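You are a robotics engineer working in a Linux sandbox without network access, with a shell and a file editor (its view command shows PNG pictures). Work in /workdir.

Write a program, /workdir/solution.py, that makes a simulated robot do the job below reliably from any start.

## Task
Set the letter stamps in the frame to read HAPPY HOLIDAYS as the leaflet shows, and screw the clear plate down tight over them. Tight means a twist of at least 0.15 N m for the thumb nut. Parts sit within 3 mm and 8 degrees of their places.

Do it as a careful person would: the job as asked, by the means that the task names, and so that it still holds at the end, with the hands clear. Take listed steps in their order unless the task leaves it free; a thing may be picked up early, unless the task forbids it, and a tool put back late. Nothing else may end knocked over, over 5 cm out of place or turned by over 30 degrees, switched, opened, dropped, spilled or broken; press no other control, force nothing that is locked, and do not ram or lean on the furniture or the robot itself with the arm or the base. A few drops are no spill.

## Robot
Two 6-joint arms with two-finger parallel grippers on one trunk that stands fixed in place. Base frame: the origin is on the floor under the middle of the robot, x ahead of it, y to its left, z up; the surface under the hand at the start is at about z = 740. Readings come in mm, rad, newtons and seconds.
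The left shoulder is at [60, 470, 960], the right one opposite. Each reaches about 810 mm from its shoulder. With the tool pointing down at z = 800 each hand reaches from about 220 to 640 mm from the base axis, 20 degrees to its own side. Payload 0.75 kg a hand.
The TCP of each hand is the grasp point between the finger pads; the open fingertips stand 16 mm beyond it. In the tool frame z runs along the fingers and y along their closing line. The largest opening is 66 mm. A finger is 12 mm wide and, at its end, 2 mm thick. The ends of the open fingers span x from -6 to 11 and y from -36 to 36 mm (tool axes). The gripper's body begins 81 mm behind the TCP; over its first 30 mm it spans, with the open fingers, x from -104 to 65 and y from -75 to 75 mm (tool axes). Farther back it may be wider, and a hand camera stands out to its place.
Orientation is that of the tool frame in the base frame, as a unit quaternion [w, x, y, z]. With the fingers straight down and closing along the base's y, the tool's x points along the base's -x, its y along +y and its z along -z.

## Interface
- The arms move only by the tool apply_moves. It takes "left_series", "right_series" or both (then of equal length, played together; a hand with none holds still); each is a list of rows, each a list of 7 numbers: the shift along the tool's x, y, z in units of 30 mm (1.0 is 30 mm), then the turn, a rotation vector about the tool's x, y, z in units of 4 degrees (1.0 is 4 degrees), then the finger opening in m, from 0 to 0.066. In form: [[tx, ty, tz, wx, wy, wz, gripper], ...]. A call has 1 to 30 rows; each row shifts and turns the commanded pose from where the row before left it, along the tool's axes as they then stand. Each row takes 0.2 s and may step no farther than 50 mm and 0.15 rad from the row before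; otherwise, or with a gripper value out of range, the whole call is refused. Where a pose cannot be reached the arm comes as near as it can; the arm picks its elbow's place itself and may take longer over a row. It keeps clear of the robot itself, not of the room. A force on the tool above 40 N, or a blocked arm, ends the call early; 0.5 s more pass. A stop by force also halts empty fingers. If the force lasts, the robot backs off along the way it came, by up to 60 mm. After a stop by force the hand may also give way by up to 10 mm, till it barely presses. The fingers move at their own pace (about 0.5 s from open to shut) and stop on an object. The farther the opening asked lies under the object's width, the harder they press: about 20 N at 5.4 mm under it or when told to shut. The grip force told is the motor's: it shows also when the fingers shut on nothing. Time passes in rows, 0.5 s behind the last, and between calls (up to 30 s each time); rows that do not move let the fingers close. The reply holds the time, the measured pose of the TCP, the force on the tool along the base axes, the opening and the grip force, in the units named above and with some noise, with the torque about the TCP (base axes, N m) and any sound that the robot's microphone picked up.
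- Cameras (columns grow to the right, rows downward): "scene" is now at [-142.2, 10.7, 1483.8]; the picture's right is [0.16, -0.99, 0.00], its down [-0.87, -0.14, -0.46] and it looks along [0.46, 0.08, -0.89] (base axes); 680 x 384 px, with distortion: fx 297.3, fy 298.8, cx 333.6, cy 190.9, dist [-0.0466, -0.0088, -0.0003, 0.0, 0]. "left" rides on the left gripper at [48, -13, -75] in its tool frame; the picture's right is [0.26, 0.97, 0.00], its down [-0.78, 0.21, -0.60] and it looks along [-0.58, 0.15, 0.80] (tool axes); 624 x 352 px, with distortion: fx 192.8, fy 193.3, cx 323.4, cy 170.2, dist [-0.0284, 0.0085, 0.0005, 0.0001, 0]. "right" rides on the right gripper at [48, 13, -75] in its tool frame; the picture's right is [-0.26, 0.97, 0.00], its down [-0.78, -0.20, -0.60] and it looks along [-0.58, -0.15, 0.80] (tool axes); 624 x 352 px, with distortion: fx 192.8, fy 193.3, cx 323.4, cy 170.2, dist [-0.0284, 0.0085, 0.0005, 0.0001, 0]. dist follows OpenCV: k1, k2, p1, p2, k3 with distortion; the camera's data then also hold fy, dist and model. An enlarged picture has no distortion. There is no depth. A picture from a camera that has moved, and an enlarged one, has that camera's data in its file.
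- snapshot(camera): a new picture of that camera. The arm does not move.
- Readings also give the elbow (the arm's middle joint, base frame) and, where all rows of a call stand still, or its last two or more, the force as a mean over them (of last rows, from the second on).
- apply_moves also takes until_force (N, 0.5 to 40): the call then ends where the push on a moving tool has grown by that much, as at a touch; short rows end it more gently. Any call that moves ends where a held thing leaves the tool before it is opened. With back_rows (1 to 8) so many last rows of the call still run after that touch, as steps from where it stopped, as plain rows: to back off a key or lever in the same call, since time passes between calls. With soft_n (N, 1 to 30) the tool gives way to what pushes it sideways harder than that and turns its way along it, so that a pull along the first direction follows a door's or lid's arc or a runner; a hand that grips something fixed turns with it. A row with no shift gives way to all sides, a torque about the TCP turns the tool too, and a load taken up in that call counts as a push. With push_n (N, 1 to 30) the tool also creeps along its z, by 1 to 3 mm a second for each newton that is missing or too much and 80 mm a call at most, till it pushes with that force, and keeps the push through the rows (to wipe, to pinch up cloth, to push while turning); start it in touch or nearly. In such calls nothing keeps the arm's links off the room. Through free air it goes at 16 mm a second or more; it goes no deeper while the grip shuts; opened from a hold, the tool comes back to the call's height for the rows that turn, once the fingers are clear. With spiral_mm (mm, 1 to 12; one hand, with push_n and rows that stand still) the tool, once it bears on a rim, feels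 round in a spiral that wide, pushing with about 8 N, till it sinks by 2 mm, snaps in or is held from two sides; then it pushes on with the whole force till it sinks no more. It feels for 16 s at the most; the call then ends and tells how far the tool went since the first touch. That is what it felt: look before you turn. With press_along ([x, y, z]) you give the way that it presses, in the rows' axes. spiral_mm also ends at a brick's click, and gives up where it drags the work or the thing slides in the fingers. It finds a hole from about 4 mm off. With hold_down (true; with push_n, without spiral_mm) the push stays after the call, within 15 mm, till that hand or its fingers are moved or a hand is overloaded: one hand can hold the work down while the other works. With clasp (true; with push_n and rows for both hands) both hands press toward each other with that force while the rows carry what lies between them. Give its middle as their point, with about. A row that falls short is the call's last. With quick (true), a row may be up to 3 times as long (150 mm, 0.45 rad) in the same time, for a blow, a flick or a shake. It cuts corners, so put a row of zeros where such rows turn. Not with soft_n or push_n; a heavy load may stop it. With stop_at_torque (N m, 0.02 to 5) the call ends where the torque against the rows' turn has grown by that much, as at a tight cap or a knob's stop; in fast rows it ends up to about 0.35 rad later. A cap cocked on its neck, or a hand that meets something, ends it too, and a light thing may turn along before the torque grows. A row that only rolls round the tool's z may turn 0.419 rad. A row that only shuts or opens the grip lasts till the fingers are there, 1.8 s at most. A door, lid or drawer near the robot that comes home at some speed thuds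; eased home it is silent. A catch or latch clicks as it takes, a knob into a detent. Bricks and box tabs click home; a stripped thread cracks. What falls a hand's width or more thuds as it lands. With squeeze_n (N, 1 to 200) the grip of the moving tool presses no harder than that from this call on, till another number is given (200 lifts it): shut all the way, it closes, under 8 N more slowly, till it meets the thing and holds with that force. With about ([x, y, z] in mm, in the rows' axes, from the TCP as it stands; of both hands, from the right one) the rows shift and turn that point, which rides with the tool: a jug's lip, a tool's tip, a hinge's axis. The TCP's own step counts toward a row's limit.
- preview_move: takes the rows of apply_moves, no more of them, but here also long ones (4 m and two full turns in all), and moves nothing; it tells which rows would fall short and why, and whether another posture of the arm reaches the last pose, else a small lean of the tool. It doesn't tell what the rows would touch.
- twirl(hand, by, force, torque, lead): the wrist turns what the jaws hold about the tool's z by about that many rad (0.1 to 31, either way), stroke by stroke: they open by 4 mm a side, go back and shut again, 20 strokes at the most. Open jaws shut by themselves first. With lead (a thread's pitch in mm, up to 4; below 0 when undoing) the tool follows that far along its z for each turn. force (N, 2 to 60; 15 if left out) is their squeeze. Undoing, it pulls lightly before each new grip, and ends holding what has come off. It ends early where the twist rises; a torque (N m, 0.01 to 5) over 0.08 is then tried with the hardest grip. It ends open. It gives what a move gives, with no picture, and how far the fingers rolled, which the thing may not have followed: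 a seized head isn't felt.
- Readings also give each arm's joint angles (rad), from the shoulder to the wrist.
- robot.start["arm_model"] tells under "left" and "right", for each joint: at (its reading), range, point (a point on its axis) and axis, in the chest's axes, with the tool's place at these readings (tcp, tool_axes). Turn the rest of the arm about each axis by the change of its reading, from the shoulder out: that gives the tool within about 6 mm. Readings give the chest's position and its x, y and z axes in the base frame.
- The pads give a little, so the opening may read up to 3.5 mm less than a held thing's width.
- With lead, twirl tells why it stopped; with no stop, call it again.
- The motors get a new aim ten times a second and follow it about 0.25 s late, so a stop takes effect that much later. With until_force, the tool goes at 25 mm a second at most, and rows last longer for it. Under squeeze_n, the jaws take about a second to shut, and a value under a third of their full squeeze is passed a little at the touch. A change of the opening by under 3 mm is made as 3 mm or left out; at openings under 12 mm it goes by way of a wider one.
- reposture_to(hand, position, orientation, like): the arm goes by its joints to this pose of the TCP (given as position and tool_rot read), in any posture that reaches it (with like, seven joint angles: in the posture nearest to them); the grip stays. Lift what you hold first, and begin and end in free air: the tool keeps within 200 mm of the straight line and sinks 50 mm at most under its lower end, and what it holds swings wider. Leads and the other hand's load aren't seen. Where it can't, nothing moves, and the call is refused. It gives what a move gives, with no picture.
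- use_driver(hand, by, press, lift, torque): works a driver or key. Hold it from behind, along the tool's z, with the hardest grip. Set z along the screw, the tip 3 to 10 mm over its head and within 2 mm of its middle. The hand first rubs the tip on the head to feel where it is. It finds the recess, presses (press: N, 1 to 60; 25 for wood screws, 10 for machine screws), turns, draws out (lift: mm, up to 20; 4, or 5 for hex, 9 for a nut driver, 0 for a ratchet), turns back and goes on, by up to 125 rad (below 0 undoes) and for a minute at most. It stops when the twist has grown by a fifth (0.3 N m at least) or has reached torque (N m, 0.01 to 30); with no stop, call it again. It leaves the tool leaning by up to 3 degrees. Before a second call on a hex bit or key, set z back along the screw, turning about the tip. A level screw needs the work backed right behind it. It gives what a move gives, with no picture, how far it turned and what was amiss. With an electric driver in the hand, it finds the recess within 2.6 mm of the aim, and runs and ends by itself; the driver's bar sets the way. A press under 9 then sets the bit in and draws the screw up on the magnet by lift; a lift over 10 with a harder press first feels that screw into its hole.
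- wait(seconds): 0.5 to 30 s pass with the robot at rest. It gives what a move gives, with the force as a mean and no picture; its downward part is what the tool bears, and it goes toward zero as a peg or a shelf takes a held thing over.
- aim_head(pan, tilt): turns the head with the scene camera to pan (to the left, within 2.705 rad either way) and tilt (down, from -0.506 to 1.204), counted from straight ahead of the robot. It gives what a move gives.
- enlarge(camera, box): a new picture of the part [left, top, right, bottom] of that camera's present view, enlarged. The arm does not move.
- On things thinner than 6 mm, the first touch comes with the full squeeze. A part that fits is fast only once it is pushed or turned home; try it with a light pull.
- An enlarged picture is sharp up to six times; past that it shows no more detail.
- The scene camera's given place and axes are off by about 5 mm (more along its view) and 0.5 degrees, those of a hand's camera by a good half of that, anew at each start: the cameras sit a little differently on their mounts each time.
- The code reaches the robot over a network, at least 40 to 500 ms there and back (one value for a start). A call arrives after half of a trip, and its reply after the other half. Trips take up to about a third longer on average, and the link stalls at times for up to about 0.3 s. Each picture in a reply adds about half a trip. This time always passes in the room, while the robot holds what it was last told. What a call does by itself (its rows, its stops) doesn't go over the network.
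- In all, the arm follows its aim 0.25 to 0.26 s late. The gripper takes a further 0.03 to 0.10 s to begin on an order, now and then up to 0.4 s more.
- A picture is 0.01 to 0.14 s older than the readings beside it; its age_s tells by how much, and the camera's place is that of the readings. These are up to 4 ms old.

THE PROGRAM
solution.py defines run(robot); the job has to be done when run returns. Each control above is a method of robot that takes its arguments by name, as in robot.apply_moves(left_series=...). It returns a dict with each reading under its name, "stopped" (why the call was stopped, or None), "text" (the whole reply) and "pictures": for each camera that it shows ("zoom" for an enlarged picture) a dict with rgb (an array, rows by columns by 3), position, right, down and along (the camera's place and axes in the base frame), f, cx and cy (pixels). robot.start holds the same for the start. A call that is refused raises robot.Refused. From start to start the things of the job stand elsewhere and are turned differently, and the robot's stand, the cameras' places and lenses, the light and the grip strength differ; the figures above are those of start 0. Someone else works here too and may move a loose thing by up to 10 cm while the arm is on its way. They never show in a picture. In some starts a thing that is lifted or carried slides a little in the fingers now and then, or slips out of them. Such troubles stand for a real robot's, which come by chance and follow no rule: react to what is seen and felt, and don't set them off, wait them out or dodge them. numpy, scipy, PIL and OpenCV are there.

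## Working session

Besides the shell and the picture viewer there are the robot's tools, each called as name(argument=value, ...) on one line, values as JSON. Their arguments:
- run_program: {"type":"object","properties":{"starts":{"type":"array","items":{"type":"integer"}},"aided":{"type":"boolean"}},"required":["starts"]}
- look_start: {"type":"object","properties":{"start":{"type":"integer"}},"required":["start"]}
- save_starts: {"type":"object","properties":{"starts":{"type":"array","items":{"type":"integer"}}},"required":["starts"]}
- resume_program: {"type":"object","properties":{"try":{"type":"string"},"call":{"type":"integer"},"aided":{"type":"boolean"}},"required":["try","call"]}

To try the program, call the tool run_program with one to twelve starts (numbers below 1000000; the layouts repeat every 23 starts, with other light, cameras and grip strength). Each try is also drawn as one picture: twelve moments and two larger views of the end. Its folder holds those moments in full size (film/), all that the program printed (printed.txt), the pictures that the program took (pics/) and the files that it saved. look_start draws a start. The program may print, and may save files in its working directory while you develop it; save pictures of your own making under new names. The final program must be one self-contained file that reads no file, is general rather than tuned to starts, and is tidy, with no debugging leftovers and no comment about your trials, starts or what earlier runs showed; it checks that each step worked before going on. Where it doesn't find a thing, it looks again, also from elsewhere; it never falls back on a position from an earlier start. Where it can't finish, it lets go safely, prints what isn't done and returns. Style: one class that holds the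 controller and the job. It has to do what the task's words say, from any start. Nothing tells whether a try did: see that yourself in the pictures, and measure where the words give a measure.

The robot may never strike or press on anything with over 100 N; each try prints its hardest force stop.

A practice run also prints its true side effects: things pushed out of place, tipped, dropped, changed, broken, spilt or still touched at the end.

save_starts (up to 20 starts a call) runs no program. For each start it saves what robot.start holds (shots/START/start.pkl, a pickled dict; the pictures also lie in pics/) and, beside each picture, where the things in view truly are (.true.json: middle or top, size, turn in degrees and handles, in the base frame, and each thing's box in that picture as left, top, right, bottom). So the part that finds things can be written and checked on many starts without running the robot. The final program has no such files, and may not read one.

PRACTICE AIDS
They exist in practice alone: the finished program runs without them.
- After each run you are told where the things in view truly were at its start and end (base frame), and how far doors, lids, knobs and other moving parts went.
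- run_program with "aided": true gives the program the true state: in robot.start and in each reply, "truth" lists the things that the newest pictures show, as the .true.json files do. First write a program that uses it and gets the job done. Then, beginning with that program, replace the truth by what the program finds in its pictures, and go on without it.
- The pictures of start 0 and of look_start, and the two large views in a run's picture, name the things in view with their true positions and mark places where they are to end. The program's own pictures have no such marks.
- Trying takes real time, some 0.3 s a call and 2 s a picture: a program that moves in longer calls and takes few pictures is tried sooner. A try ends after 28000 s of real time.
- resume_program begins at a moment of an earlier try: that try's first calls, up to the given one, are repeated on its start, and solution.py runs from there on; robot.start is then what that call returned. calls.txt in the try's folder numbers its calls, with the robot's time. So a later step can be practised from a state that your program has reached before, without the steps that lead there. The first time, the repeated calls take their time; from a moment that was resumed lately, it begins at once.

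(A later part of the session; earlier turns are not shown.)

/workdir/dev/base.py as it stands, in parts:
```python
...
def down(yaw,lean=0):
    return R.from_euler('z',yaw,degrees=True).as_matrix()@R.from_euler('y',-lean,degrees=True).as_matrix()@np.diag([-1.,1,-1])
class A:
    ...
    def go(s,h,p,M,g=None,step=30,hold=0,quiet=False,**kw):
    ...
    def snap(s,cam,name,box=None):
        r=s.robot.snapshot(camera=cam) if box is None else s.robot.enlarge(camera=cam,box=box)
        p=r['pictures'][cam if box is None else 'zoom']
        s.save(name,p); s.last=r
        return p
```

run_program(starts=[1,2,3,4,5,6,7,8,9,10,11,0])

```text
start 1: the program ran to its end; ended at 11 s after 10 calls; force stops 0; side effects: none; picture: runs/005_start1/film.png
truly, at the start (base frame, mm): stamp frame middle [506.0, 11.0, 764.0], turned 132.0 degrees; red letter stamp middle [465.0, 165.0, 755.0], turned 127.0 degrees; red letter stamp middle [600.0, 304.0, 764.0], turned -90.0 degrees; blue letter stamp middle [600.0, 256.0, 764.0], turned -90.0 degrees; green letter stamp middle [444.0, 431.0, 755.0], turned 150.0 degrees; green letter stamp middle [596.0, 420.0, 755.0], turned 40.0 degrees; yellow letter stamp middle [550.0, 304.0, 764.0], turned -90.0 degrees; purple letter stamp middle [550.0, 256.0, 764.0], turned -90.0 degrees; orange letter stamp middle [380.0, 398.0, 755.0], turned 115.0 degrees; pink letter stamp middle [402.0, 289.0, 755.0], turned -180.0 degrees; pink letter stamp middle [500.0, 304.0, 764.0], turned -90.0 degrees; teal letter stamp middle [500.0, 256.0, 764.0], turned -90.0 degrees; brown letter stamp middle [676.0, 250.0, 755.0], turned -1.0 degrees; brown letter stamp middle [723.0, -216.0, 755.0], turned -98.0 degrees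; clear keeper plate middle [586.0, -244.0, 774.0], turned -89.0 degrees; thumb nut middle [350.0, -114.0, 747.0], turned -137.0 degrees
truly, at the end (base frame, mm): stamp frame middle [506.0, 11.0, 764.0], turned 132.0 degrees; red letter stamp middle [465.0, 165.0, 755.0], turned 127.0 degrees; red letter stamp middle [600.0, 304.0, 764.0], turned -90.0 degrees; blue letter stamp middle [600.0, 256.0, 764.0], turned -90.0 degrees; green letter stamp middle [444.0, 431.0, 755.0], turned 150.0 degrees; green letter stamp middle [596.0, 420.0, 755.0], turned 40.0 degrees; yellow letter stamp middle [550.0, 304.0, 764.0], turned -90.0 degrees; purple letter stamp middle [550.0, 256.0, 764.0], turned -90.0 degrees; orange letter stamp middle [380.0, 398.0, 755.0], turned 115.0 degrees; pink letter stamp middle [402.0, 289.0, 755.0], turned -180.0 degrees; pink letter stamp middle [500.0, 304.0, 764.0], turned -90.0 degrees; teal letter stamp middle [500.0, 256.0, 764.0], turned -90.0 degrees; brown letter stamp middle [676.0, 250.0, 755.0], turned -1.0 degrees; brown letter stamp middle [723.0, -216.0, 755.0], turned -98.0 degrees; clear keeper plate middle [586.0, -244.0, 774.0], turned -89.0 degrees; thumb nut middle [350.0, -114.0, 747.0], turned -137.0 degrees

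start 2: the program ran to its end; ended at 13 s after 10 calls; force stops 0; side effects: none; picture: runs/005_start2/film.png
truly, at the start (base frame, mm): stamp frame middle [511.0, 9.0, 764.0], turned -135.0 degrees; red letter stamp middle [527.0, 151.0, 755.0], turned 10.0 degrees; red letter stamp middle [600.0, 304.0, 764.0], turned -90.0 degrees; blue letter stamp middle [600.0, 256.0, 764.0], turned -90.0 degrees; green letter stamp middle [676.0, 232.0, 755.0], turned -46.0 degrees; green letter stamp middle [391.0, 246.0, 755.0], turned -71.0 degrees; yellow letter stamp middle [550.0, 304.0, 764.0], turned -90.0 degrees; purple letter stamp middle [550.0, 256.0, 764.0], turned -90.0 degrees; orange letter stamp middle [658.0, 108.0, 755.0], turned -20.0 degrees; pink letter stamp middle [611.0, 150.0, 755.0], turned -73.0 degrees; pink letter stamp middle [500.0, 304.0, 764.0], turned -90.0 degrees; teal letter stamp middle [500.0, 256.0, 764.0], turned -90.0 degrees; brown letter stamp middle [462.0, 437.0, 755.0], turned -149.0 degrees; brown letter stamp middle [686.0, -255.0, 755.0], turned -153.0 degrees; clear keeper plate middle [580.0, -240.0, 774.0], turned -90.0 degrees; thumb nut middle [424.0, -336.0, 747.0], turned 172.0 degrees
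truly, at the end (base frame, mm): stamp frame middle [511.0, 9.0, 764.0], turned -135.0 degrees; red letter stamp middle [527.0, 151.0, 755.0], turned 10.0 degrees; red letter stamp middle [600.0, 304.0, 764.0], turned -90.0 degrees; blue letter stamp middle [600.0, 256.0, 764.0], turned -90.0 degrees; green letter stamp middle [676.0, 232.0, 755.0], turned -46.0 degrees; green letter stamp middle [391.0, 246.0, 755.0], turned -71.0 degrees; yellow letter stamp middle [550.0, 304.0, 764.0], turned -90.0 degrees; purple letter stamp middle [550.0, 256.0, 764.0], turned -90.0 degrees; orange letter stamp middle [658.0, 108.0, 755.0], turned -20.0 degrees; pink letter stamp middle [611.0, 150.0, 755.0], turned -73.0 degrees; pink letter stamp middle [500.0, 304.0, 764.0], turned -90.0 degrees; teal letter stamp middle [500.0, 256.0, 764.0], turned -90.0 degrees; brown letter stamp middle [462.0, 437.0, 755.0], turned -149.0 degrees; brown letter stamp middle [686.0, -255.0, 755.0], turned -153.0 degrees; clear keeper plate middle [580.0, -240.0, 774.0], turned -90.0 degrees; thumb nut middle [424.0, -336.0, 747.0], turned 172.0 degrees

start 3: the program ran to its end; ended at 12 s after 10 calls; force stops 0; side effects: none; picture: runs/005_start3/film.png
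truly, at the start (base frame, mm): stamp frame middle [494.0, 45.0, 764.0], turned 6.0 degrees; red letter stamp middle [449.0, 237.0, 755.0], turned 7.0 degrees; red letter stamp middle [600.0, 304.0, 764.0], turned -90.0 degrees; blue letter stamp middle [600.0, 256.0, 764.0], turned -90.0 degrees; green letter stamp middle [474.0, 131.0, 755.0], turned 47.0 degrees; green letter stamp middle [439.0, 303.0, 755.0], turned 57.0 degrees; yellow letter stamp middle [550.0, 304.0, 764.0], turned -90.0 degrees; purple letter stamp middle [550.0, 256.0, 764.0], turned -90.0 degrees; orange letter stamp middle [559.0, -45.0, 755.0], turned -104.0 degrees; pink letter stamp middle [344.0, 216.0, 755.0], turned -111.0 degrees; pink letter stamp middle [500.0, 304.0, 764.0], turned -90.0 degrees; teal letter stamp middle [500.0, 256.0, 764.0], turned -90.0 degrees; brown letter stamp middle [330.0, 129.0, 755.0], turned -99.0 degrees; brown letter stamp middle [681.0, -301.0, 755.0], turned -10.0 degrees; clear keeper plate middle [580.0, -240.0, 774.0], turned -90.0 degrees; thumb nut middle [427.0, -310.0, 747.0], turned -12.0 degrees
truly, at the end (base frame, mm): stamp frame middle [494.0, 45.0, 764.0], turned 6.0 degrees; red letter stamp middle [449.0, 237.0, 755.0], turned 7.0 degrees; red letter stamp middle [600.0, 304.0, 764.0], turned -90.0 degrees; blue letter stamp middle [600.0, 256.0, 764.0], turned -90.0 degrees; green letter stamp middle [474.0, 131.0, 755.0], turned 47.0 degrees; green letter stamp middle [439.0, 303.0, 755.0], turned 57.0 degrees; yellow letter stamp middle [550.0, 304.0, 764.0], turned -90.0 degrees; purple letter stamp middle [550.0, 256.0, 764.0], turned -90.0 degrees; orange letter stamp middle [559.0, -45.0, 755.0], turned -104.0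 degrees; pink letter stamp middle [344.0, 216.0, 755.0], turned -111.0 degrees; pink letter stamp middle [500.0, 304.0, 764.0], turned -90.0 degrees; teal letter stamp middle [500.0, 256.0, 764.0], turned -90.0 degrees; brown letter stamp middle [330.0, 129.0, 755.0], turned -99.0 degrees; brown letter stamp middle [681.0, -301.0, 755.0], turned -10.0 degrees; clear keeper plate middle [580.0, -240.0, 774.0], turned -90.0 degrees; thumb nut middle [427.0, -310.0, 747.0], turned -12.0 degrees

start 4: the program ran to its end; ended at 11 s after 10 calls; force stops 0; side effects: none; picture: runs/005_start4/film.png
truly, at the start (base frame, mm): stamp frame middle [537.0, 25.0, 764.0], turned -86.0 degrees; red letter stamp middle [380.0, 118.0, 755.0], turned -76.0 degrees; red letter stamp middle [600.0, 304.0, 764.0], turned -90.0 degrees; blue letter stamp middle [600.0, 256.0, 764.0], turned -90.0 degrees; green letter stamp middle [554.0, 423.0, 755.0], turned -62.0 degrees; green letter stamp middle [642.0, 430.0, 755.0], turned -7.0 degrees; yellow letter stamp middle [550.0, 304.0, 764.0], turned -90.0 degrees; purple letter stamp middle [550.0, 256.0, 764.0], turned -90.0 degrees; orange letter stamp middle [430.0, 79.0, 755.0], turned 99.0 degrees; pink letter stamp middle [350.0, 209.0, 755.0], turned 157.0 degrees; pink letter stamp middle [500.0, 304.0, 764.0], turned -90.0 degrees; teal letter stamp middle [500.0, 256.0, 764.0], turned -90.0 degrees; brown letter stamp middle [616.0, -71.0, 755.0], turned 86.0 degrees; brown letter stamp middle [453.0, 10.0, 755.0], turned 108.0 degrees; clear keeper plate middle [580.0, -240.0, 774.0], turned -90.0 degrees; thumb nut middle [400.0, -351.0, 747.0], turned 77.0 degrees
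truly, at the end (base frame, mm): stamp frame middle [537.0, 25.0, 764.0], turned -86.0 degrees; red letter stamp middle [380.0, 118.0, 755.0], turned -76.0 degrees; red letter stamp middle [600.0, 304.0, 764.0], turned -90.0 degrees; blue letter stamp middle [600.0, 256.0, 764.0], turned -90.0 degrees; green letter stamp middle [554.0, 423.0, 755.0], turned -62.0 degrees; green letter stamp middle [642.0, 430.0, 755.0], turned -7.0 degrees; yellow letter stamp middle [550.0, 304.0, 764.0], turned -90.0 degrees; purple letter stamp middle [550.0, 256.0, 764.0], turned -90.0 degrees; orange letter stamp middle [430.0, 79.0, 755.0], turned 99.0 degrees; pink letter stamp middle [350.0, 209.0, 755.0], turned 157.0 degrees; pink letter stamp middle [500.0, 304.0, 764.0], turned -90.0 degrees; teal letter stamp middle [500.0, 256.0, 764.0], turned -90.0 degrees; brown letter stamp middle [616.0, -71.0, 755.0], turned 86.0 degrees; brown letter stamp middle [453.0, 10.0, 755.0], turned 108.0 degrees; clear keeper plate middle [580.0, -240.0, 774.0], turned -90.0 degrees; thumb nut middle [400.0, -351.0, 747.0], turned 77.0 degrees

start 5: the program ran to its end; ended at 11 s after 10 calls; force stops 0; side effects: none; picture: runs/005_start5/film.png
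truly, at the start (base frame, mm): stamp frame middle [492.0, 59.0, 764.0], turned 80.0 degrees; red letter stamp middle [613.0, 489.0, 755.0], turned 105.0 degrees; red letter stamp middle [600.0, 354.0, 764.0], turned -90.0 degrees; blue letter stamp middle [600.0, 306.0, 764.0], turned -90.0 degrees; green letter stamp middle [322.0, 211.0, 755.0], turned 18.0 degrees; green letter stamp middle [662.0, 211.0, 755.0], turned 161.0 degrees; yellow letter stamp middle [550.0, 354.0, 764.0], turned -90.0 degrees; purple letter stamp middle [550.0, 306.0, 764.0], turned -90.0 degrees; orange letter stamp middle [621.0, 111.0, 755.0], turned 36.0 degrees; pink letter stamp middle [345.0, 286.0, 755.0], turned 15.0 degrees; pink letter stamp middle [500.0, 354.0, 764.0], turned -90.0 degrees; teal letter stamp middle [500.0, 306.0, 764.0], turned -90.0 degrees; brown letter stamp middle [395.0, 178.0, 755.0], turned -153.0 degrees; brown letter stamp middle [543.0, -109.0, 763.0], turned -44.0 degrees; clear keeper plate middle [603.0, -218.0, 774.0], turned -96.0 degrees; thumb nut middle [307.0, -34.0, 747.0], turned 122.0 degrees
truly, at the end (base frame, mm): stamp frame middle [492.0, 59.0, 764.0], turned 80.0 degrees; red letter stamp middle [613.0, 489.0, 755.0], turned 105.0 degrees; red letter stamp middle [600.0, 354.0, 764.0], turned -90.0 degrees; blue letter stamp middle [600.0, 306.0, 764.0], turned -90.0 degrees; green letter stamp middle [322.0, 211.0, 755.0], turned 18.0 degrees; green letter stamp middle [662.0, 211.0, 755.0], turned 161.0 degrees; yellow letter stamp middle [550.0, 354.0, 764.0], turned -90.0 degrees; purple letter stamp middle [550.0, 306.0, 764.0], turned -90.0 degrees; orange letter stamp middle [621.0, 111.0, 755.0], turned 36.0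 degrees; pink letter stamp middle [345.0, 286.0, 755.0], turned 15.0 degrees; pink letter stamp middle [500.0, 354.0, 764.0], turned -90.0 degrees; teal letter stamp middle [500.0, 306.0, 764.0], turned -90.0 degrees; brown letter stamp middle [395.0, 178.0, 755.0], turned -153.0 degrees; brown letter stamp middle [543.0, -109.0, 763.0], turned -44.0 degrees; clear keeper plate middle [603.0, -218.0, 774.0], turned -96.0 degrees; thumb nut middle [307.0, -34.0, 747.0], turned 122.0 degrees

start 6: the program ran to its end; ended at 14 s after 10 calls; force stops 0; side effects: none; picture: runs/005_start6/film.png
truly, at the start (base frame, mm): stamp frame middle [498.0, 35.0, 764.0], turned 170.0 degrees; red letter stamp middle [594.0, 450.0, 755.0], turned 32.0 degrees; red letter stamp middle [600.0, 304.0, 764.0], turned -90.0 degrees; blue letter stamp middle [600.0, 256.0, 764.0], turned -90.0 degrees; green letter stamp middle [417.0, 322.0, 755.0], turned 75.0 degrees; green letter stamp middle [394.0, 152.0, 755.0], turned 56.0 degrees; yellow letter stamp middle [550.0, 304.0, 764.0], turned -90.0 degrees; purple letter stamp middle [550.0, 256.0, 764.0], turned -90.0 degrees; orange letter stamp middle [540.0, 432.0, 755.0], turned 66.0 degrees; pink letter stamp middle [733.0, 333.0, 755.0], turned 120.0 degrees; pink letter stamp middle [500.0, 304.0, 764.0], turned -90.0 degrees; teal letter stamp middle [500.0, 256.0, 764.0], turned -90.0 degrees; brown letter stamp middle [767.0, 406.0, 755.0], turned 51.0 degrees; brown letter stamp middle [493.0, -57.0, 755.0], turned 156.0 degrees; clear keeper plate middle [607.0, -233.0, 774.0], turned -97.0 degrees; thumb nut middle [387.0, -319.0, 747.0], turned -100.0 degrees
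truly, at the end (base frame, mm): stamp frame middle [498.0, 35.0, 764.0], turned 170.0 degrees; red letter stamp middle [594.0, 450.0, 755.0], turned 32.0 degrees; red letter stamp middle [600.0, 304.0, 764.0], turned -90.0 degrees; blue letter stamp middle [600.0, 256.0, 764.0], turned -90.0 degrees; green letter stamp middle [417.0, 322.0, 755.0], turned 75.0 degrees; green letter stamp middle [394.0, 152.0, 755.0], turned 56.0 degrees; yellow letter stamp middle [550.0, 304.0, 764.0], turned -90.0 degrees; purple letter stamp middle [550.0, 256.0, 764.0], turned -90.0 degrees; orange letter stamp middle [540.0, 432.0, 755.0], turned 66.0 degrees; pink letter stamp middle [733.0, 333.0, 755.0], turned 120.0 degrees; pink letter stamp middle [500.0, 304.0, 764.0], turned -90.0 degrees; teal letter stamp middle [500.0, 256.0, 764.0], turned -90.0 degrees; brown letter stamp middle [767.0, 406.0, 755.0], turned 51.0 degrees; brown letter stamp middle [493.0, -57.0, 755.0], turned 156.0 degrees; clear keeper plate middle [607.0, -233.0, 774.0], turned -97.0 degrees; thumb nut middle [387.0, -319.0, 747.0], turned -100.0 degrees

start 7: the program ran to its end; ended at 12 s after 10 calls; force stops 0; side effects: none; picture: runs/005_start7/film.png
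truly, at the start (base frame, mm): stamp frame middle [539.0, 75.0, 764.0], turned -90.0 degrees; red letter stamp middle [423.0, 269.0, 755.0], turned -24.0 degrees; red letter stamp middle [600.0, 354.0, 764.0], turned -90.0 degrees; blue letter stamp middle [600.0, 306.0, 764.0], turned -90.0 degrees; green letter stamp middle [409.0, 510.0, 755.0], turned 21.0 degrees; green letter stamp middle [388.0, 369.0, 755.0], turned -39.0 degrees; yellow letter stamp middle [550.0, 354.0, 764.0], turned -90.0 degrees; purple letter stamp middle [550.0, 306.0, 764.0], turned -90.0 degrees; orange letter stamp middle [412.0, -29.0, 755.0], turned -47.0 degrees; pink letter stamp middle [617.0, 73.0, 755.0], turned -135.0 degrees; pink letter stamp middle [500.0, 354.0, 764.0], turned -90.0 degrees; teal letter stamp middle [500.0, 306.0, 764.0], turned -90.0 degrees; brown letter stamp middle [497.0, 468.0, 755.0], turned -93.0 degrees; brown letter stamp middle [382.0, -297.0, 755.0], turned -104.0 degrees; clear keeper plate middle [563.0, -192.0, 774.0], turned -98.0 degrees; thumb nut middle [391.0, -178.0, 747.0], turned -162.0 degrees
truly, at the end (base frame, mm): stamp frame middle [539.0, 75.0, 764.0], turned -90.0 degrees; red letter stamp middle [423.0, 269.0, 755.0], turned -24.0 degrees; red letter stamp middle [600.0, 354.0, 764.0], turned -90.0 degrees; blue letter stamp middle [600.0, 306.0, 764.0], turned -90.0 degrees; green letter stamp middle [409.0, 510.0, 755.0], turned 21.0 degrees; green letter stamp middle [388.0, 369.0, 755.0], turned -39.0 degrees; yellow letter stamp middle [550.0, 354.0, 764.0], turned -90.0 degrees; purple letter stamp middle [550.0, 306.0, 764.0], turned -90.0 degrees; orange letter stamp middle [412.0, -29.0, 755.0], turned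 -47.0 degrees; pink letter stamp middle [617.0, 73.0, 755.0], turned -135.0 degrees; pink letter stamp middle [500.0, 354.0, 764.0], turned -90.0 degrees; teal letter stamp middle [500.0, 306.0, 764.0], turned -90.0 degrees; brown letter stamp middle [497.0, 468.0, 755.0], turned -93.0 degrees; brown letter stamp middle [382.0, -297.0, 755.0], turned -104.0 degrees; clear keeper plate middle [563.0, -192.0, 774.0], turned -98.0 degrees; thumb nut middle [391.0, -178.0, 747.0], turned -162.0 degrees

start 8: the program ran to its end; ended at 13 s after 10 calls; force stops 0; side effects: none; picture: runs/005_start8/film.png
truly, at the start (base frame, mm): stamp frame middle [545.0, 15.0, 764.0], turned -1.0 degrees; red letter stamp middle [412.0, 94.0, 755.0], turned 165.0 degrees; red letter stamp middle [600.0, 304.0, 764.0], turned -90.0 degrees; blue letter stamp middle [600.0, 256.0, 764.0], turned -90.0 degrees; green letter stamp middle [313.0, 215.0, 755.0], turned -94.0 degrees; green letter stamp middle [392.0, 416.0, 755.0], turned -171.0 degrees; yellow letter stamp middle [550.0, 304.0, 764.0], turned -90.0 degrees; purple letter stamp middle [550.0, 256.0, 764.0], turned -90.0 degrees; orange letter stamp middle [518.0, 131.0, 755.0], turned 144.0 degrees; pink letter stamp middle [640.0, 314.0, 755.0], turned 119.0 degrees; pink letter stamp middle [500.0, 304.0, 764.0], turned -90.0 degrees; teal letter stamp middle [500.0, 256.0, 764.0], turned -90.0 degrees; brown letter stamp middle [662.0, 150.0, 755.0], turned 139.0 degrees; brown letter stamp middle [423.0, -277.0, 755.0], turned 25.0 degrees; clear keeper plate middle [591.0, -263.0, 774.0], turned -94.0 degrees; thumb nut middle [394.0, -164.0, 747.0], turned 100.0 degrees
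truly, at the end (base frame, mm): stamp frame middle [545.0, 15.0, 764.0], turned -1.0 degrees; red letter stamp middle [412.0, 94.0, 755.0], turned 165.0 degrees; red letter stamp middle [600.0, 304.0, 764.0], turned -90.0 degrees; blue letter stamp middle [600.0, 256.0, 764.0], turned -90.0 degrees; green letter stamp middle [313.0, 215.0, 755.0], turned -94.0 degrees; green letter stamp middle [392.0, 416.0, 755.0], turned -171.0 degrees; yellow letter stamp middle [550.0, 304.0, 764.0], turned -90.0 degrees; purple letter stamp middle [550.0, 256.0, 764.0], turned -90.0 degrees; orange letter stamp middle [518.0, 131.0, 755.0], turned 144.0 degrees; pink letter stamp middle [640.0, 314.0, 755.0], turned 119.0 degrees; pink letter stamp middle [500.0, 304.0, 764.0], turned -90.0 degrees; teal letter stamp middle [500.0, 256.0, 764.0], turned -90.0 degrees; brown letter stamp middle [662.0, 150.0, 755.0], turned 139.0 degrees; brown letter stamp middle [423.0, -277.0, 755.0], turned 25.0 degrees; clear keeper plate middle [591.0, -263.0, 774.0], turned -94.0 degrees; thumb nut middle [394.0, -164.0, 747.0], turned 100.0 degrees

start 9: the program ran to its end; ended at 13 s after 10 calls; force stops 0; side effects: none; picture: runs/005_start9/film.png
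truly, at the start (base frame, mm): stamp frame middle [494.0, 119.0, 764.0], turned -109.0 degrees; red letter stamp middle [460.0, 565.0, 755.0], turned -85.0 degrees; red letter stamp middle [600.0, 404.0, 764.0], turned -90.0 degrees; blue letter stamp middle [600.0, 356.0, 764.0], turned -90.0 degrees; green letter stamp middle [617.0, 127.0, 755.0], turned -71.0 degrees; green letter stamp middle [358.0, 519.0, 755.0], turned 20.0 degrees; yellow letter stamp middle [550.0, 404.0, 764.0], turned -90.0 degrees; purple letter stamp middle [550.0, 356.0, 764.0], turned -90.0 degrees; orange letter stamp middle [685.0, 390.0, 755.0], turned -12.0 degrees; pink letter stamp middle [382.0, 367.0, 755.0], turned -173.0 degrees; pink letter stamp middle [500.0, 404.0, 764.0], turned -90.0 degrees; teal letter stamp middle [500.0, 356.0, 764.0], turned -90.0 degrees; brown letter stamp middle [606.0, 230.0, 755.0], turned 24.0 degrees; brown letter stamp middle [583.0, -321.0, 755.0], turned 64.0 degrees; clear keeper plate middle [576.0, -137.0, 774.0], turned -88.0 degrees; thumb nut middle [670.0, -157.0, 747.0], turned -163.0 degrees
truly, at the end (base frame, mm): stamp frame middle [494.0, 119.0, 764.0], turned -109.0 degrees; red letter stamp middle [460.0, 565.0, 755.0], turned -85.0 degrees; red letter stamp middle [600.0, 404.0, 764.0], turned -90.0 degrees; blue letter stamp middle [600.0, 356.0, 764.0], turned -90.0 degrees; green letter stamp middle [617.0, 127.0, 755.0], turned -71.0 degrees; green letter stamp middle [358.0, 519.0, 755.0], turned 20.0 degrees; yellow letter stamp middle [550.0, 404.0, 764.0], turned -90.0 degrees; purple letter stamp middle [550.0, 356.0, 764.0], turned -90.0 degrees; orange letter stamp middle [685.0, 390.0, 755.0], turned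 -12.0 degrees; pink letter stamp middle [382.0, 367.0, 755.0], turned -173.0 degrees; pink letter stamp middle [500.0, 404.0, 764.0], turned -90.0 degrees; teal letter stamp middle [500.0, 356.0, 764.0], turned -90.0 degrees; brown letter stamp middle [606.0, 230.0, 755.0], turned 24.0 degrees; brown letter stamp middle [583.0, -321.0, 755.0], turned 64.0 degrees; clear keeper plate middle [576.0, -137.0, 774.0], turned -88.0 degrees; thumb nut middle [670.0, -157.0, 747.0], turned -163.0 degrees

start 10: the program ran to its end; ended at 11 s after 10 calls; force stops 0; side effects: none; picture: runs/005_start10/film.png
truly, at the start (base frame, mm): stamp frame middle [520.0, 23.0, 764.0], turned -93.0 degrees; red letter stamp middle [359.0, 164.0, 755.0], turned -128.0 degrees; red letter stamp middle [600.0, 304.0, 764.0], turned -90.0 degrees; blue letter stamp middle [600.0, 256.0, 764.0], turned -90.0 degrees; green letter stamp middle [623.0, 114.0, 755.0], turned -3.0 degrees; green letter stamp middle [504.0, 426.0, 755.0], turned 126.0 degrees; yellow letter stamp middle [550.0, 304.0, 764.0], turned -90.0 degrees; purple letter stamp middle [550.0, 256.0, 764.0], turned -90.0 degrees; orange letter stamp middle [664.0, 180.0, 755.0], turned -15.0 degrees; pink letter stamp middle [684.0, 345.0, 755.0], turned -104.0 degrees; pink letter stamp middle [500.0, 304.0, 764.0], turned -90.0 degrees; teal letter stamp middle [500.0, 256.0, 764.0], turned -90.0 degrees; brown letter stamp middle [401.0, 314.0, 755.0], turned -4.0 degrees; brown letter stamp middle [431.0, 111.0, 755.0], turned -5.0 degrees; clear keeper plate middle [593.0, -253.0, 774.0], turned -92.0 degrees; thumb nut middle [422.0, -215.0, 747.0], turned 153.0 degrees
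truly, at the end (base frame, mm): stamp frame middle [520.0, 23.0, 764.0], turned -93.0 degrees; red letter stamp middle [359.0, 164.0, 755.0], turned -128.0 degrees; red letter stamp middle [600.0, 304.0, 764.0], turned -90.0 degrees; blue letter stamp middle [600.0, 256.0, 764.0], turned -90.0 degrees; green letter stamp middle [623.0, 114.0, 755.0], turned -3.0 degrees; green letter stamp middle [504.0, 426.0, 755.0], turned 126.0 degrees; yellow letter stamp middle [550.0, 304.0, 764.0], turned -90.0 degrees; purple letter stamp middle [550.0, 256.0, 764.0], turned -90.0 degrees; orange letter stamp middle [664.0, 180.0, 755.0], turned -15.0 degrees; pink letter stamp middle [684.0, 345.0, 755.0], turned -104.0 degrees; pink letter stamp middle [500.0, 304.0, 764.0], turned -90.0 degrees; teal letter stamp middle [500.0, 256.0, 764.0], turned -90.0 degrees; brown letter stamp middle [401.0, 314.0, 755.0], turned -4.0 degrees; brown letter stamp middle [431.0, 111.0, 755.0], turned -5.0 degrees; clear keeper plate middle [593.0, -253.0, 774.0], turned -92.0 degrees; thumb nut middle [422.0, -215.0, 747.0], turned 153.0 degrees

start 11: the program ran to its end; ended at 14 s after 10 calls; force stops 0; side effects: none; picture: runs/005_start11/film.png
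truly, at the start (base frame, mm): stamp frame middle [523.0, -2.0, 764.0], turned -34.0 degrees; red letter stamp middle [540.0, 438.0, 755.0], turned 83.0 degrees; red letter stamp middle [600.0, 304.0, 764.0], turned -90.0 degrees; blue letter stamp middle [600.0, 256.0, 764.0], turned -90.0 degrees; green letter stamp middle [390.0, 355.0, 755.0], turned -144.0 degrees; green letter stamp middle [425.0, 432.0, 755.0], turned 20.0 degrees; yellow letter stamp middle [550.0, 304.0, 764.0], turned -90.0 degrees; purple letter stamp middle [550.0, 256.0, 764.0], turned -90.0 degrees; orange letter stamp middle [486.0, 145.0, 755.0], turned -176.0 degrees; pink letter stamp middle [612.0, 141.0, 755.0], turned 102.0 degrees; pink letter stamp middle [500.0, 304.0, 764.0], turned -90.0 degrees; teal letter stamp middle [500.0, 256.0, 764.0], turned -90.0 degrees; brown letter stamp middle [408.0, 196.0, 755.0], turned 29.0 degrees; brown letter stamp middle [521.0, -139.0, 763.0], turned 79.0 degrees; clear keeper plate middle [563.0, -246.0, 774.0], turned -99.0 degrees; thumb nut middle [618.0, -286.0, 749.0], turned 88.0 degrees
truly, at the end (base frame, mm): stamp frame middle [523.0, -2.0, 764.0], turned -34.0 degrees; red letter stamp middle [540.0, 438.0, 755.0], turned 83.0 degrees; red letter stamp middle [600.0, 304.0, 764.0], turned -90.0 degrees; blue letter stamp middle [600.0, 256.0, 764.0], turned -90.0 degrees; green letter stamp middle [390.0, 355.0, 755.0], turned -144.0 degrees; green letter stamp middle [425.0, 432.0, 755.0], turned 20.0 degrees; yellow letter stamp middle [550.0, 304.0, 764.0], turned -90.0 degrees; purple letter stamp middle [550.0, 256.0, 764.0], turned -90.0 degrees; orange letter stamp middle [486.0, 145.0, 755.0], turned -176.0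 degrees; pink letter stamp middle [612.0, 141.0, 755.0], turned 102.0 degrees; pink letter stamp middle [500.0, 304.0, 764.0], turned -90.0 degrees; teal letter stamp middle [500.0, 256.0, 764.0], turned -90.0 degrees; brown letter stamp middle [408.0, 196.0, 755.0], turned 29.0 degrees; brown letter stamp middle [521.0, -139.0, 763.0], turned 79.0 degrees; clear keeper plate middle [563.0, -246.0, 774.0], turned -99.0 degrees; thumb nut middle [618.0, -286.0, 749.0], turned 88.0 degrees

start 0: the program ran to its end; ended at 14 s after 10 calls; force stops 0; side effects: none; picture: runs/005_start0/film.png
truly, at the start (base frame, mm): stamp frame middle [495.0, -1.0, 764.0], turned 164.0 degrees; red letter stamp middle [661.0, 150.0, 755.0], turned 31.0 degrees; red letter stamp middle [600.0, 304.0, 764.0], turned -90.0 degrees; blue letter stamp middle [600.0, 256.0, 764.0], turned -90.0 degrees; green letter stamp middle [386.0, 215.0, 755.0], turned -171.0 degrees; green letter stamp middle [679.0, 273.0, 755.0], turned 100.0 degrees; yellow letter stamp middle [550.0, 304.0, 764.0], turned -90.0 degrees; purple letter stamp middle [550.0, 256.0, 764.0], turned -90.0 degrees; orange letter stamp middle [667.0, 380.0, 755.0], turned -149.0 degrees; pink letter stamp middle [432.0, 238.0, 755.0], turned -82.0 degrees; pink letter stamp middle [500.0, 304.0, 764.0], turned -90.0 degrees; teal letter stamp middle [500.0, 256.0, 764.0], turned -90.0 degrees; brown letter stamp middle [438.0, 326.0, 755.0], turned -163.0 degrees; brown letter stamp middle [271.0, -247.0, 755.0], turned 67.0 degrees; clear keeper plate middle [563.0, -254.0, 774.0], turned -89.0 degrees; thumb nut middle [374.0, -160.0, 747.0], turned 15.0 degrees
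truly, at the end (base frame, mm): stamp frame middle [495.0, -1.0, 764.0], turned 164.0 degrees; red letter stamp middle [661.0, 150.0, 755.0], turned 31.0 degrees; red letter stamp middle [600.0, 304.0, 764.0], turned -90.0 degrees; blue letter stamp middle [600.0, 256.0, 764.0], turned -90.0 degrees; green letter stamp middle [386.0, 215.0, 755.0], turned -171.0 degrees; green letter stamp middle [679.0, 273.0, 755.0], turned 100.0 degrees; yellow letter stamp middle [550.0, 304.0, 764.0], turned -90.0 degrees; purple letter stamp middle [550.0, 256.0, 764.0], turned -90.0 degrees; orange letter stamp middle [667.0, 380.0, 755.0], turned -149.0 degrees; pink letter stamp middle [432.0, 238.0, 755.0], turned -82.0 degrees; pink letter stamp middle [500.0, 304.0, 764.0], turned -90.0 degrees; teal letter stamp middle [500.0, 256.0, 764.0], turned -90.0 degrees; brown letter stamp middle [438.0, 326.0, 755.0], turned -163.0 degrees; brown letter stamp middle [271.0, -247.0, 755.0], turned 67.0 degrees; clear keeper plate middle [563.0, -254.0, 774.0], turned -89.0 degrees; thumb nut middle [374.0, -160.0, 747.0], turned 15.0 degrees
```

```bash
cd /workdir
cat > dev/geo.py <<'EOF'
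import numpy as np,cv2,pickle
def camR(p):
    M=np.array([p['right'],p['down'],p['along']],float).T
    u,_,v=np.linalg.svd(M); return u@v
def proj(p,X,pose=None):
    Rm,t=(camR(p),np.array(p['position'])) if pose is None else pose
    c=(np.asarray(X,float)-t)@Rm
    x=c[...,0]/c[...,2];y=c[...,1]/c[...,2]
    if 'dist' in p:
        k1,k2,p1,p2,k3=p['dist'];r2=x*x+y*y;s=1+k1*r2+k2*r2*r2+k3*r2**3
        x,y=x*s+2*p1*x*y+p2*(r2+2*x*x),y*s+p1*(r2+2*y*y)+2*p2*x*y
    return np.stack([p['f']*x+p['cx'],p.get('fy',p['f'])*y+p['cy']],-1)
def ortho(pics,z,xr=(150,850),yr=(-500,650),s=1.0):
    xs=np.arange(xr[1],xr[0],-1/s);ys=np.arange(yr[1],yr[0],-1/s)
    X=np.stack([*np.meshgrid(xs,ys,indexing='ij'),np.full((len(xs),len(ys)),z)],-1)
    out=np.zeros((len(xs),len(ys),3),np.uint8)
    for p in pics:
        uv=proj(p,X).astype(np.float32);h,w=p['rgb'].shape[:2]
        m=(uv[...,0]>1)&(uv[...,0]<w-2)&(uv[...,1]>1)&(uv[...,1]<h-2)
        im=cv2.remap(np.ascontiguousarray(p['rgb']),uv[...,0],uv[...,1],cv2.INTER_CUBIC)
        out[m]=im[m]
    return out
def load(f): return pickle.load(open(f,'rb'))
EOF
python3 - <<'EOF'
import sys; sys.path.insert(0,'dev')
from geo import *
for part in range(2):
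    ims=[]
    for s in range(6*part,6*part+6):
        pics=[load(f'runs/005_start{s}/{n}.pkl')['pic'] for n in ['full']+['t%d'%k for k in range(6)]]
        o=ortho(pics,755,s=0.75)[...,::-1].copy(); cv2.putText(o,str(s),(5,25),0,1,(0,255,255),2)
        for sy in (470,-470):
            cv2.circle(o,(int((650-sy)*.75),int((850-60)*.75)),int(590*.75),(0,0,255),1)
        ims.append(o)
    cv2.imwrite(f'view/m{part}.png',np.vstack([np.hstack(ims[i:i+2]) for i in (0,2,4)]))
EOF
```

```text
(no output)
```

View /workdir/view/m0.png

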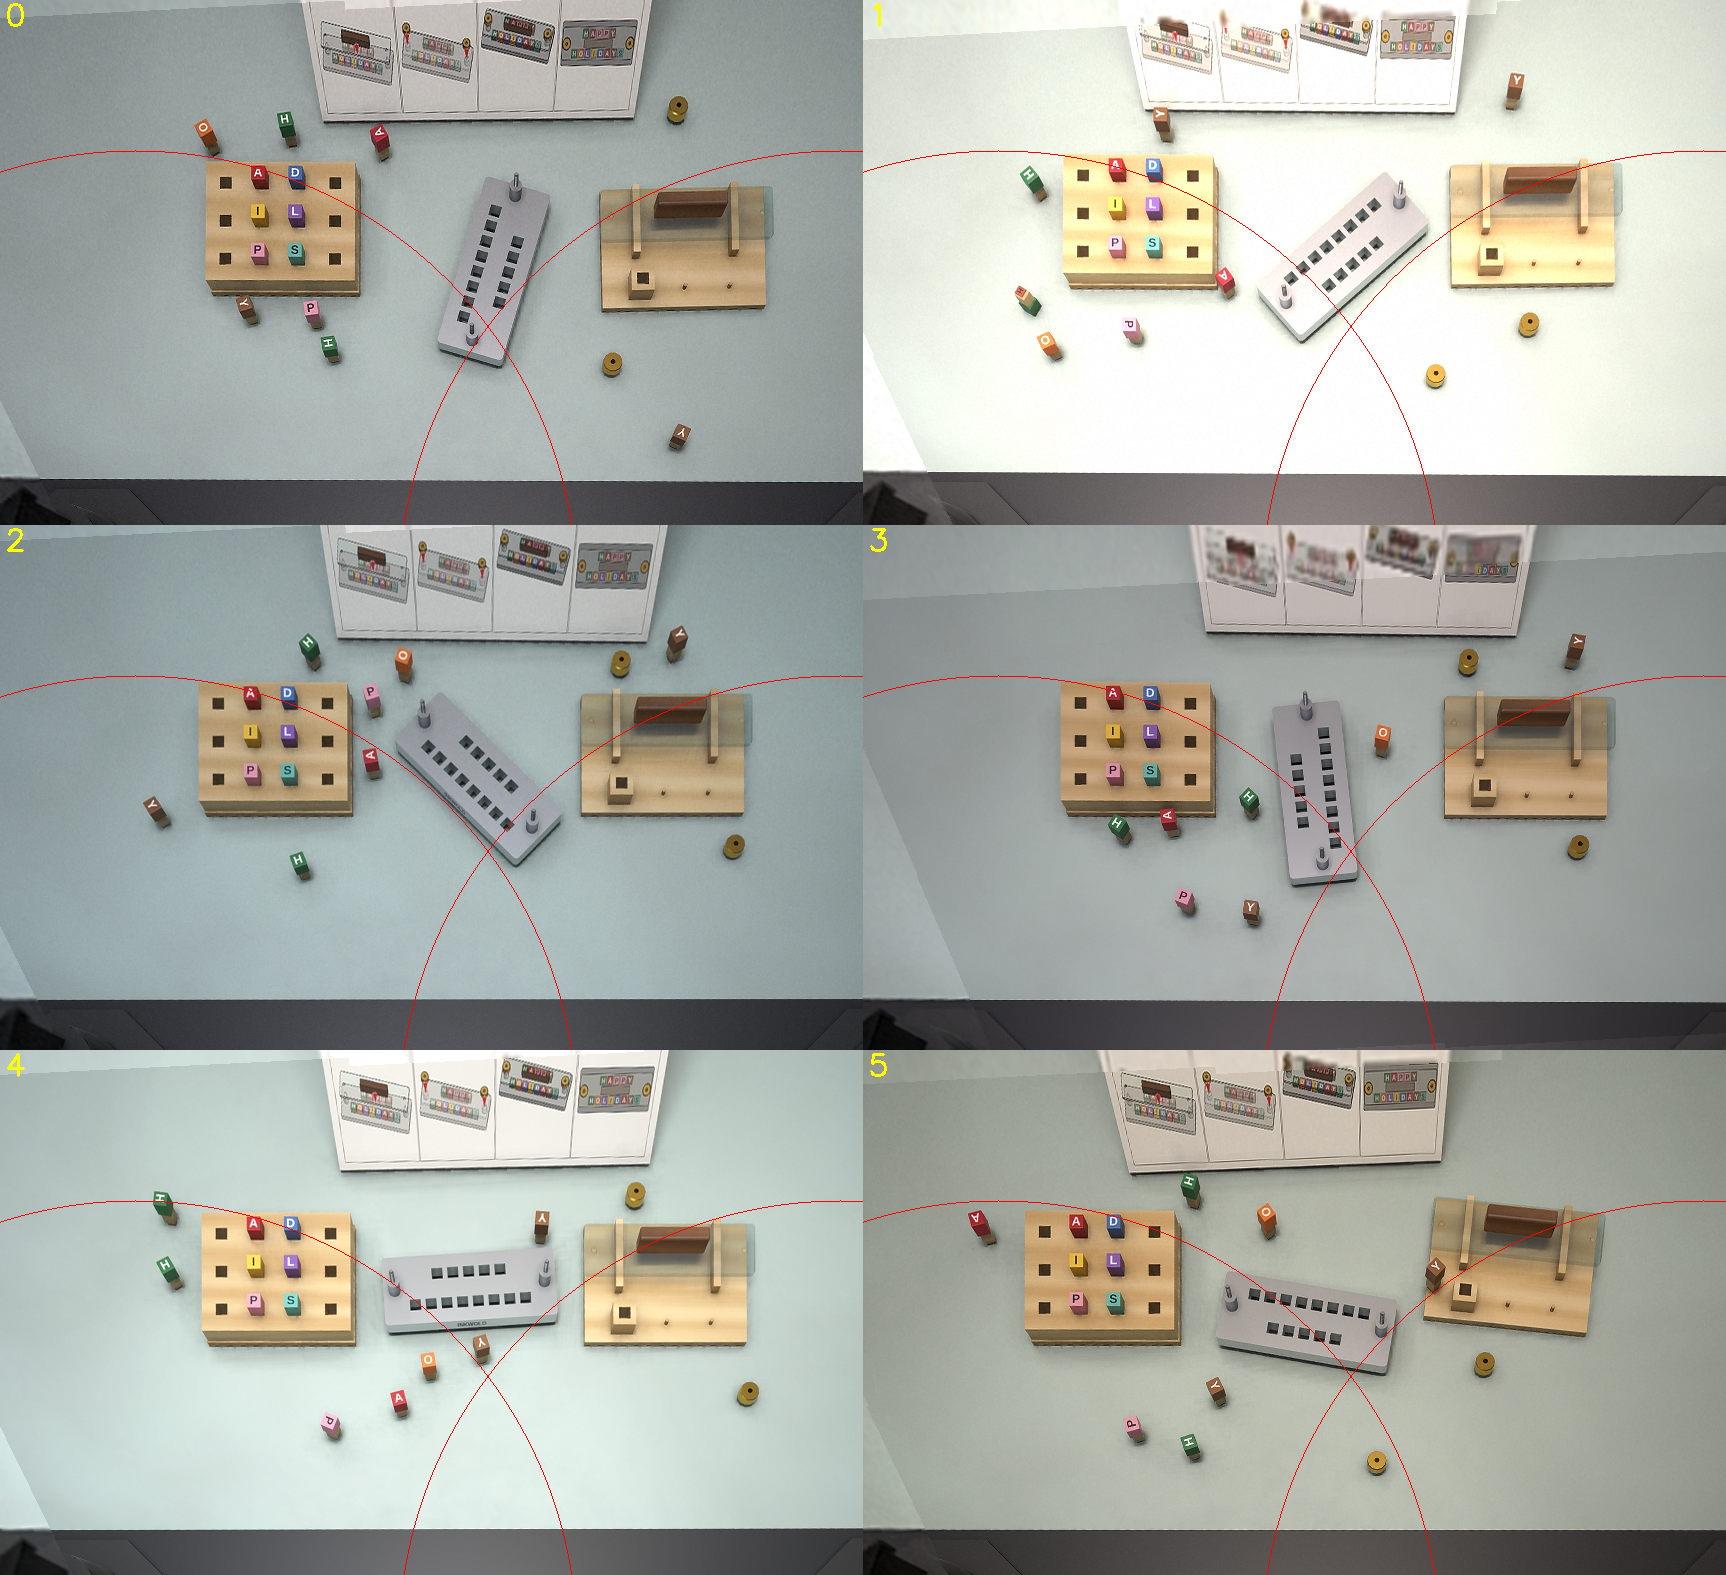

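View /workdir/view/m1.png

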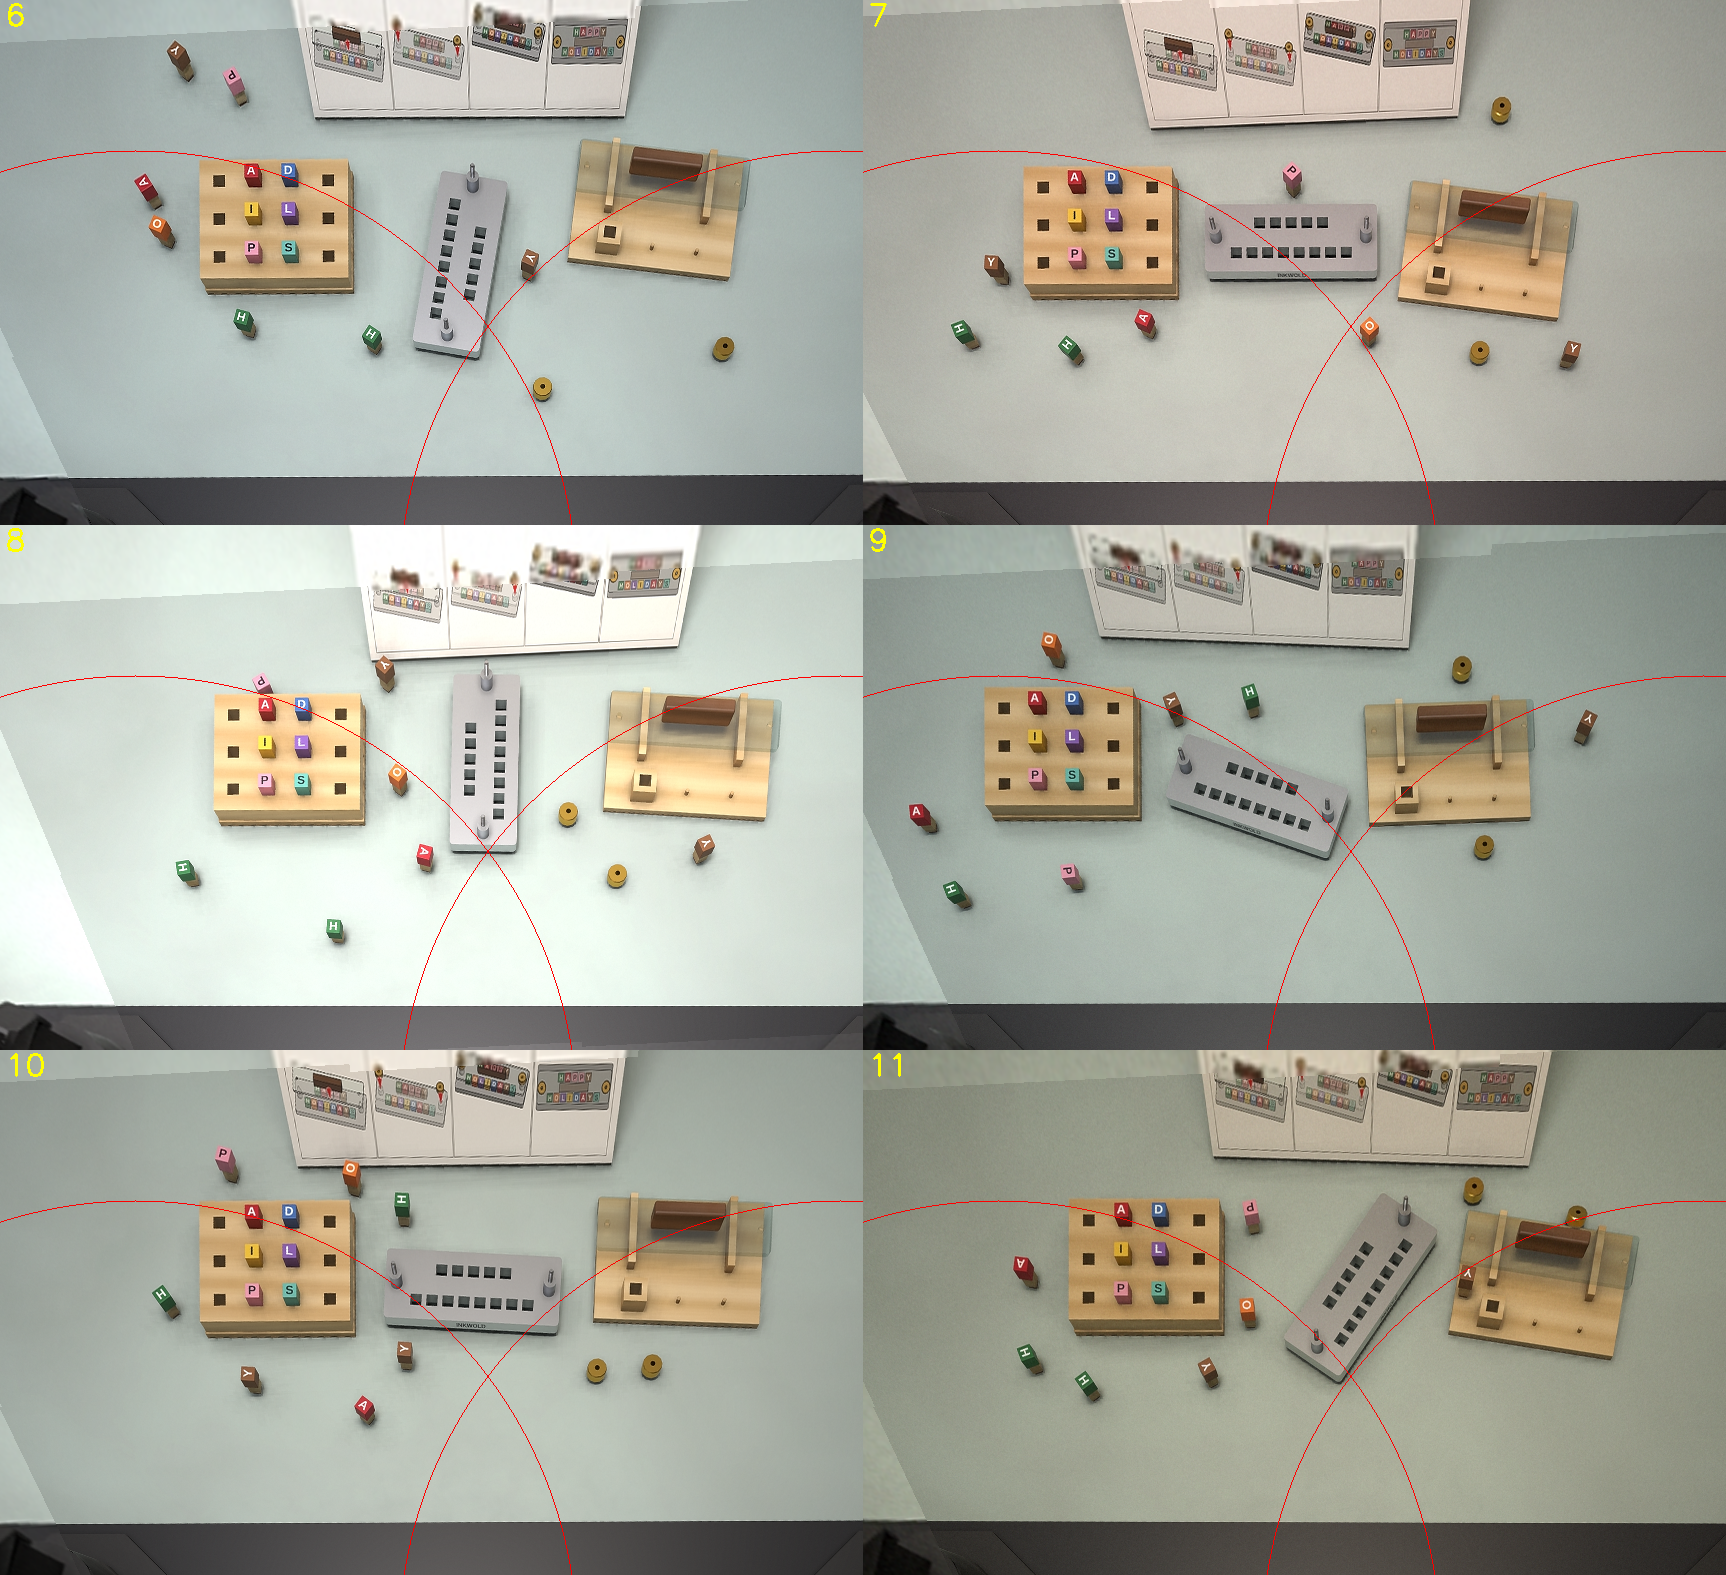

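```bash
cd /workdir; cat > solution.py <<'EOF'
import sys; sys.path.insert(0,'/workdir/dev')
from base import *
def run(robot):
    a=A(robot)
    robot.aim_head(pan=0.05,tilt=0.9)
    a.go('right',[150,-700,1030],down(-45),quiet=True)
    a.go('left',[300,300,950],down(-30),quiet=True)
    for g in (0.066,0.04,0.03,0.018,0.0):
        a.go('left',[300,300,950],down(-30),g=g,hold=4)
        a.snap('left','L_g%d'%(g*1000)); a.snap('left','L_gz%d'%(g*1000),[220,117,428,234])
    a.go('left',[400,200,900],down(-30),g=0.066)
    for k,(p,M) in enumerate([([470,150,850],down(-45)),([480,130,820],down(-30,15)),([470,130,850],down(0,0)),([480,130,850],down(-90,0)),([382,367,800],down(0,0)),([370,367,800],down(0,35)),([358,519,800],down(0,0))]):
        a.go('left',p,M,hold=2)
        a.snap('left','L%d'%k); a.snap('left','Lz%d'%k,[167,30,479,206]); a.snap('left','Lzz%d'%k,[250,70,400,155])
    a.go('left',[358,519,900],down(0,0))
    a.go('left',[150,700,1030],down(45),quiet=True)
    for k,b in enumerate([[270,170,383,234],[340,160,453,224]]): a.snap('scene','S%d'%k,b)
    a.go('right',[350,-300,950],down(30),quiet=True)
    for g in (0.066,0.03,0.0):
        a.go('right',[350,-300,950],down(30),g=g,hold=4)
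        a.snap('right','R_g%d'%(g*1000)); a.snap('right','R_gz%d'%(g*1000),[220,117,428,234])
    for k,(p,M) in enumerate([([420,-180,800],down(30)),([410,-190,800],down(30,35)),([570,-140,850],down(0,20)),([570,-140,850],down(90,20))]):
        a.go('right',p,M,hold=2,g=0.066)
        a.snap('right','R%d'%k); a.snap('right','Rz%d'%k,[167,30,479,206]); a.snap('right','Rzz%d'%k,[250,70,400,155])
EOF
```

```text
(no output)
```

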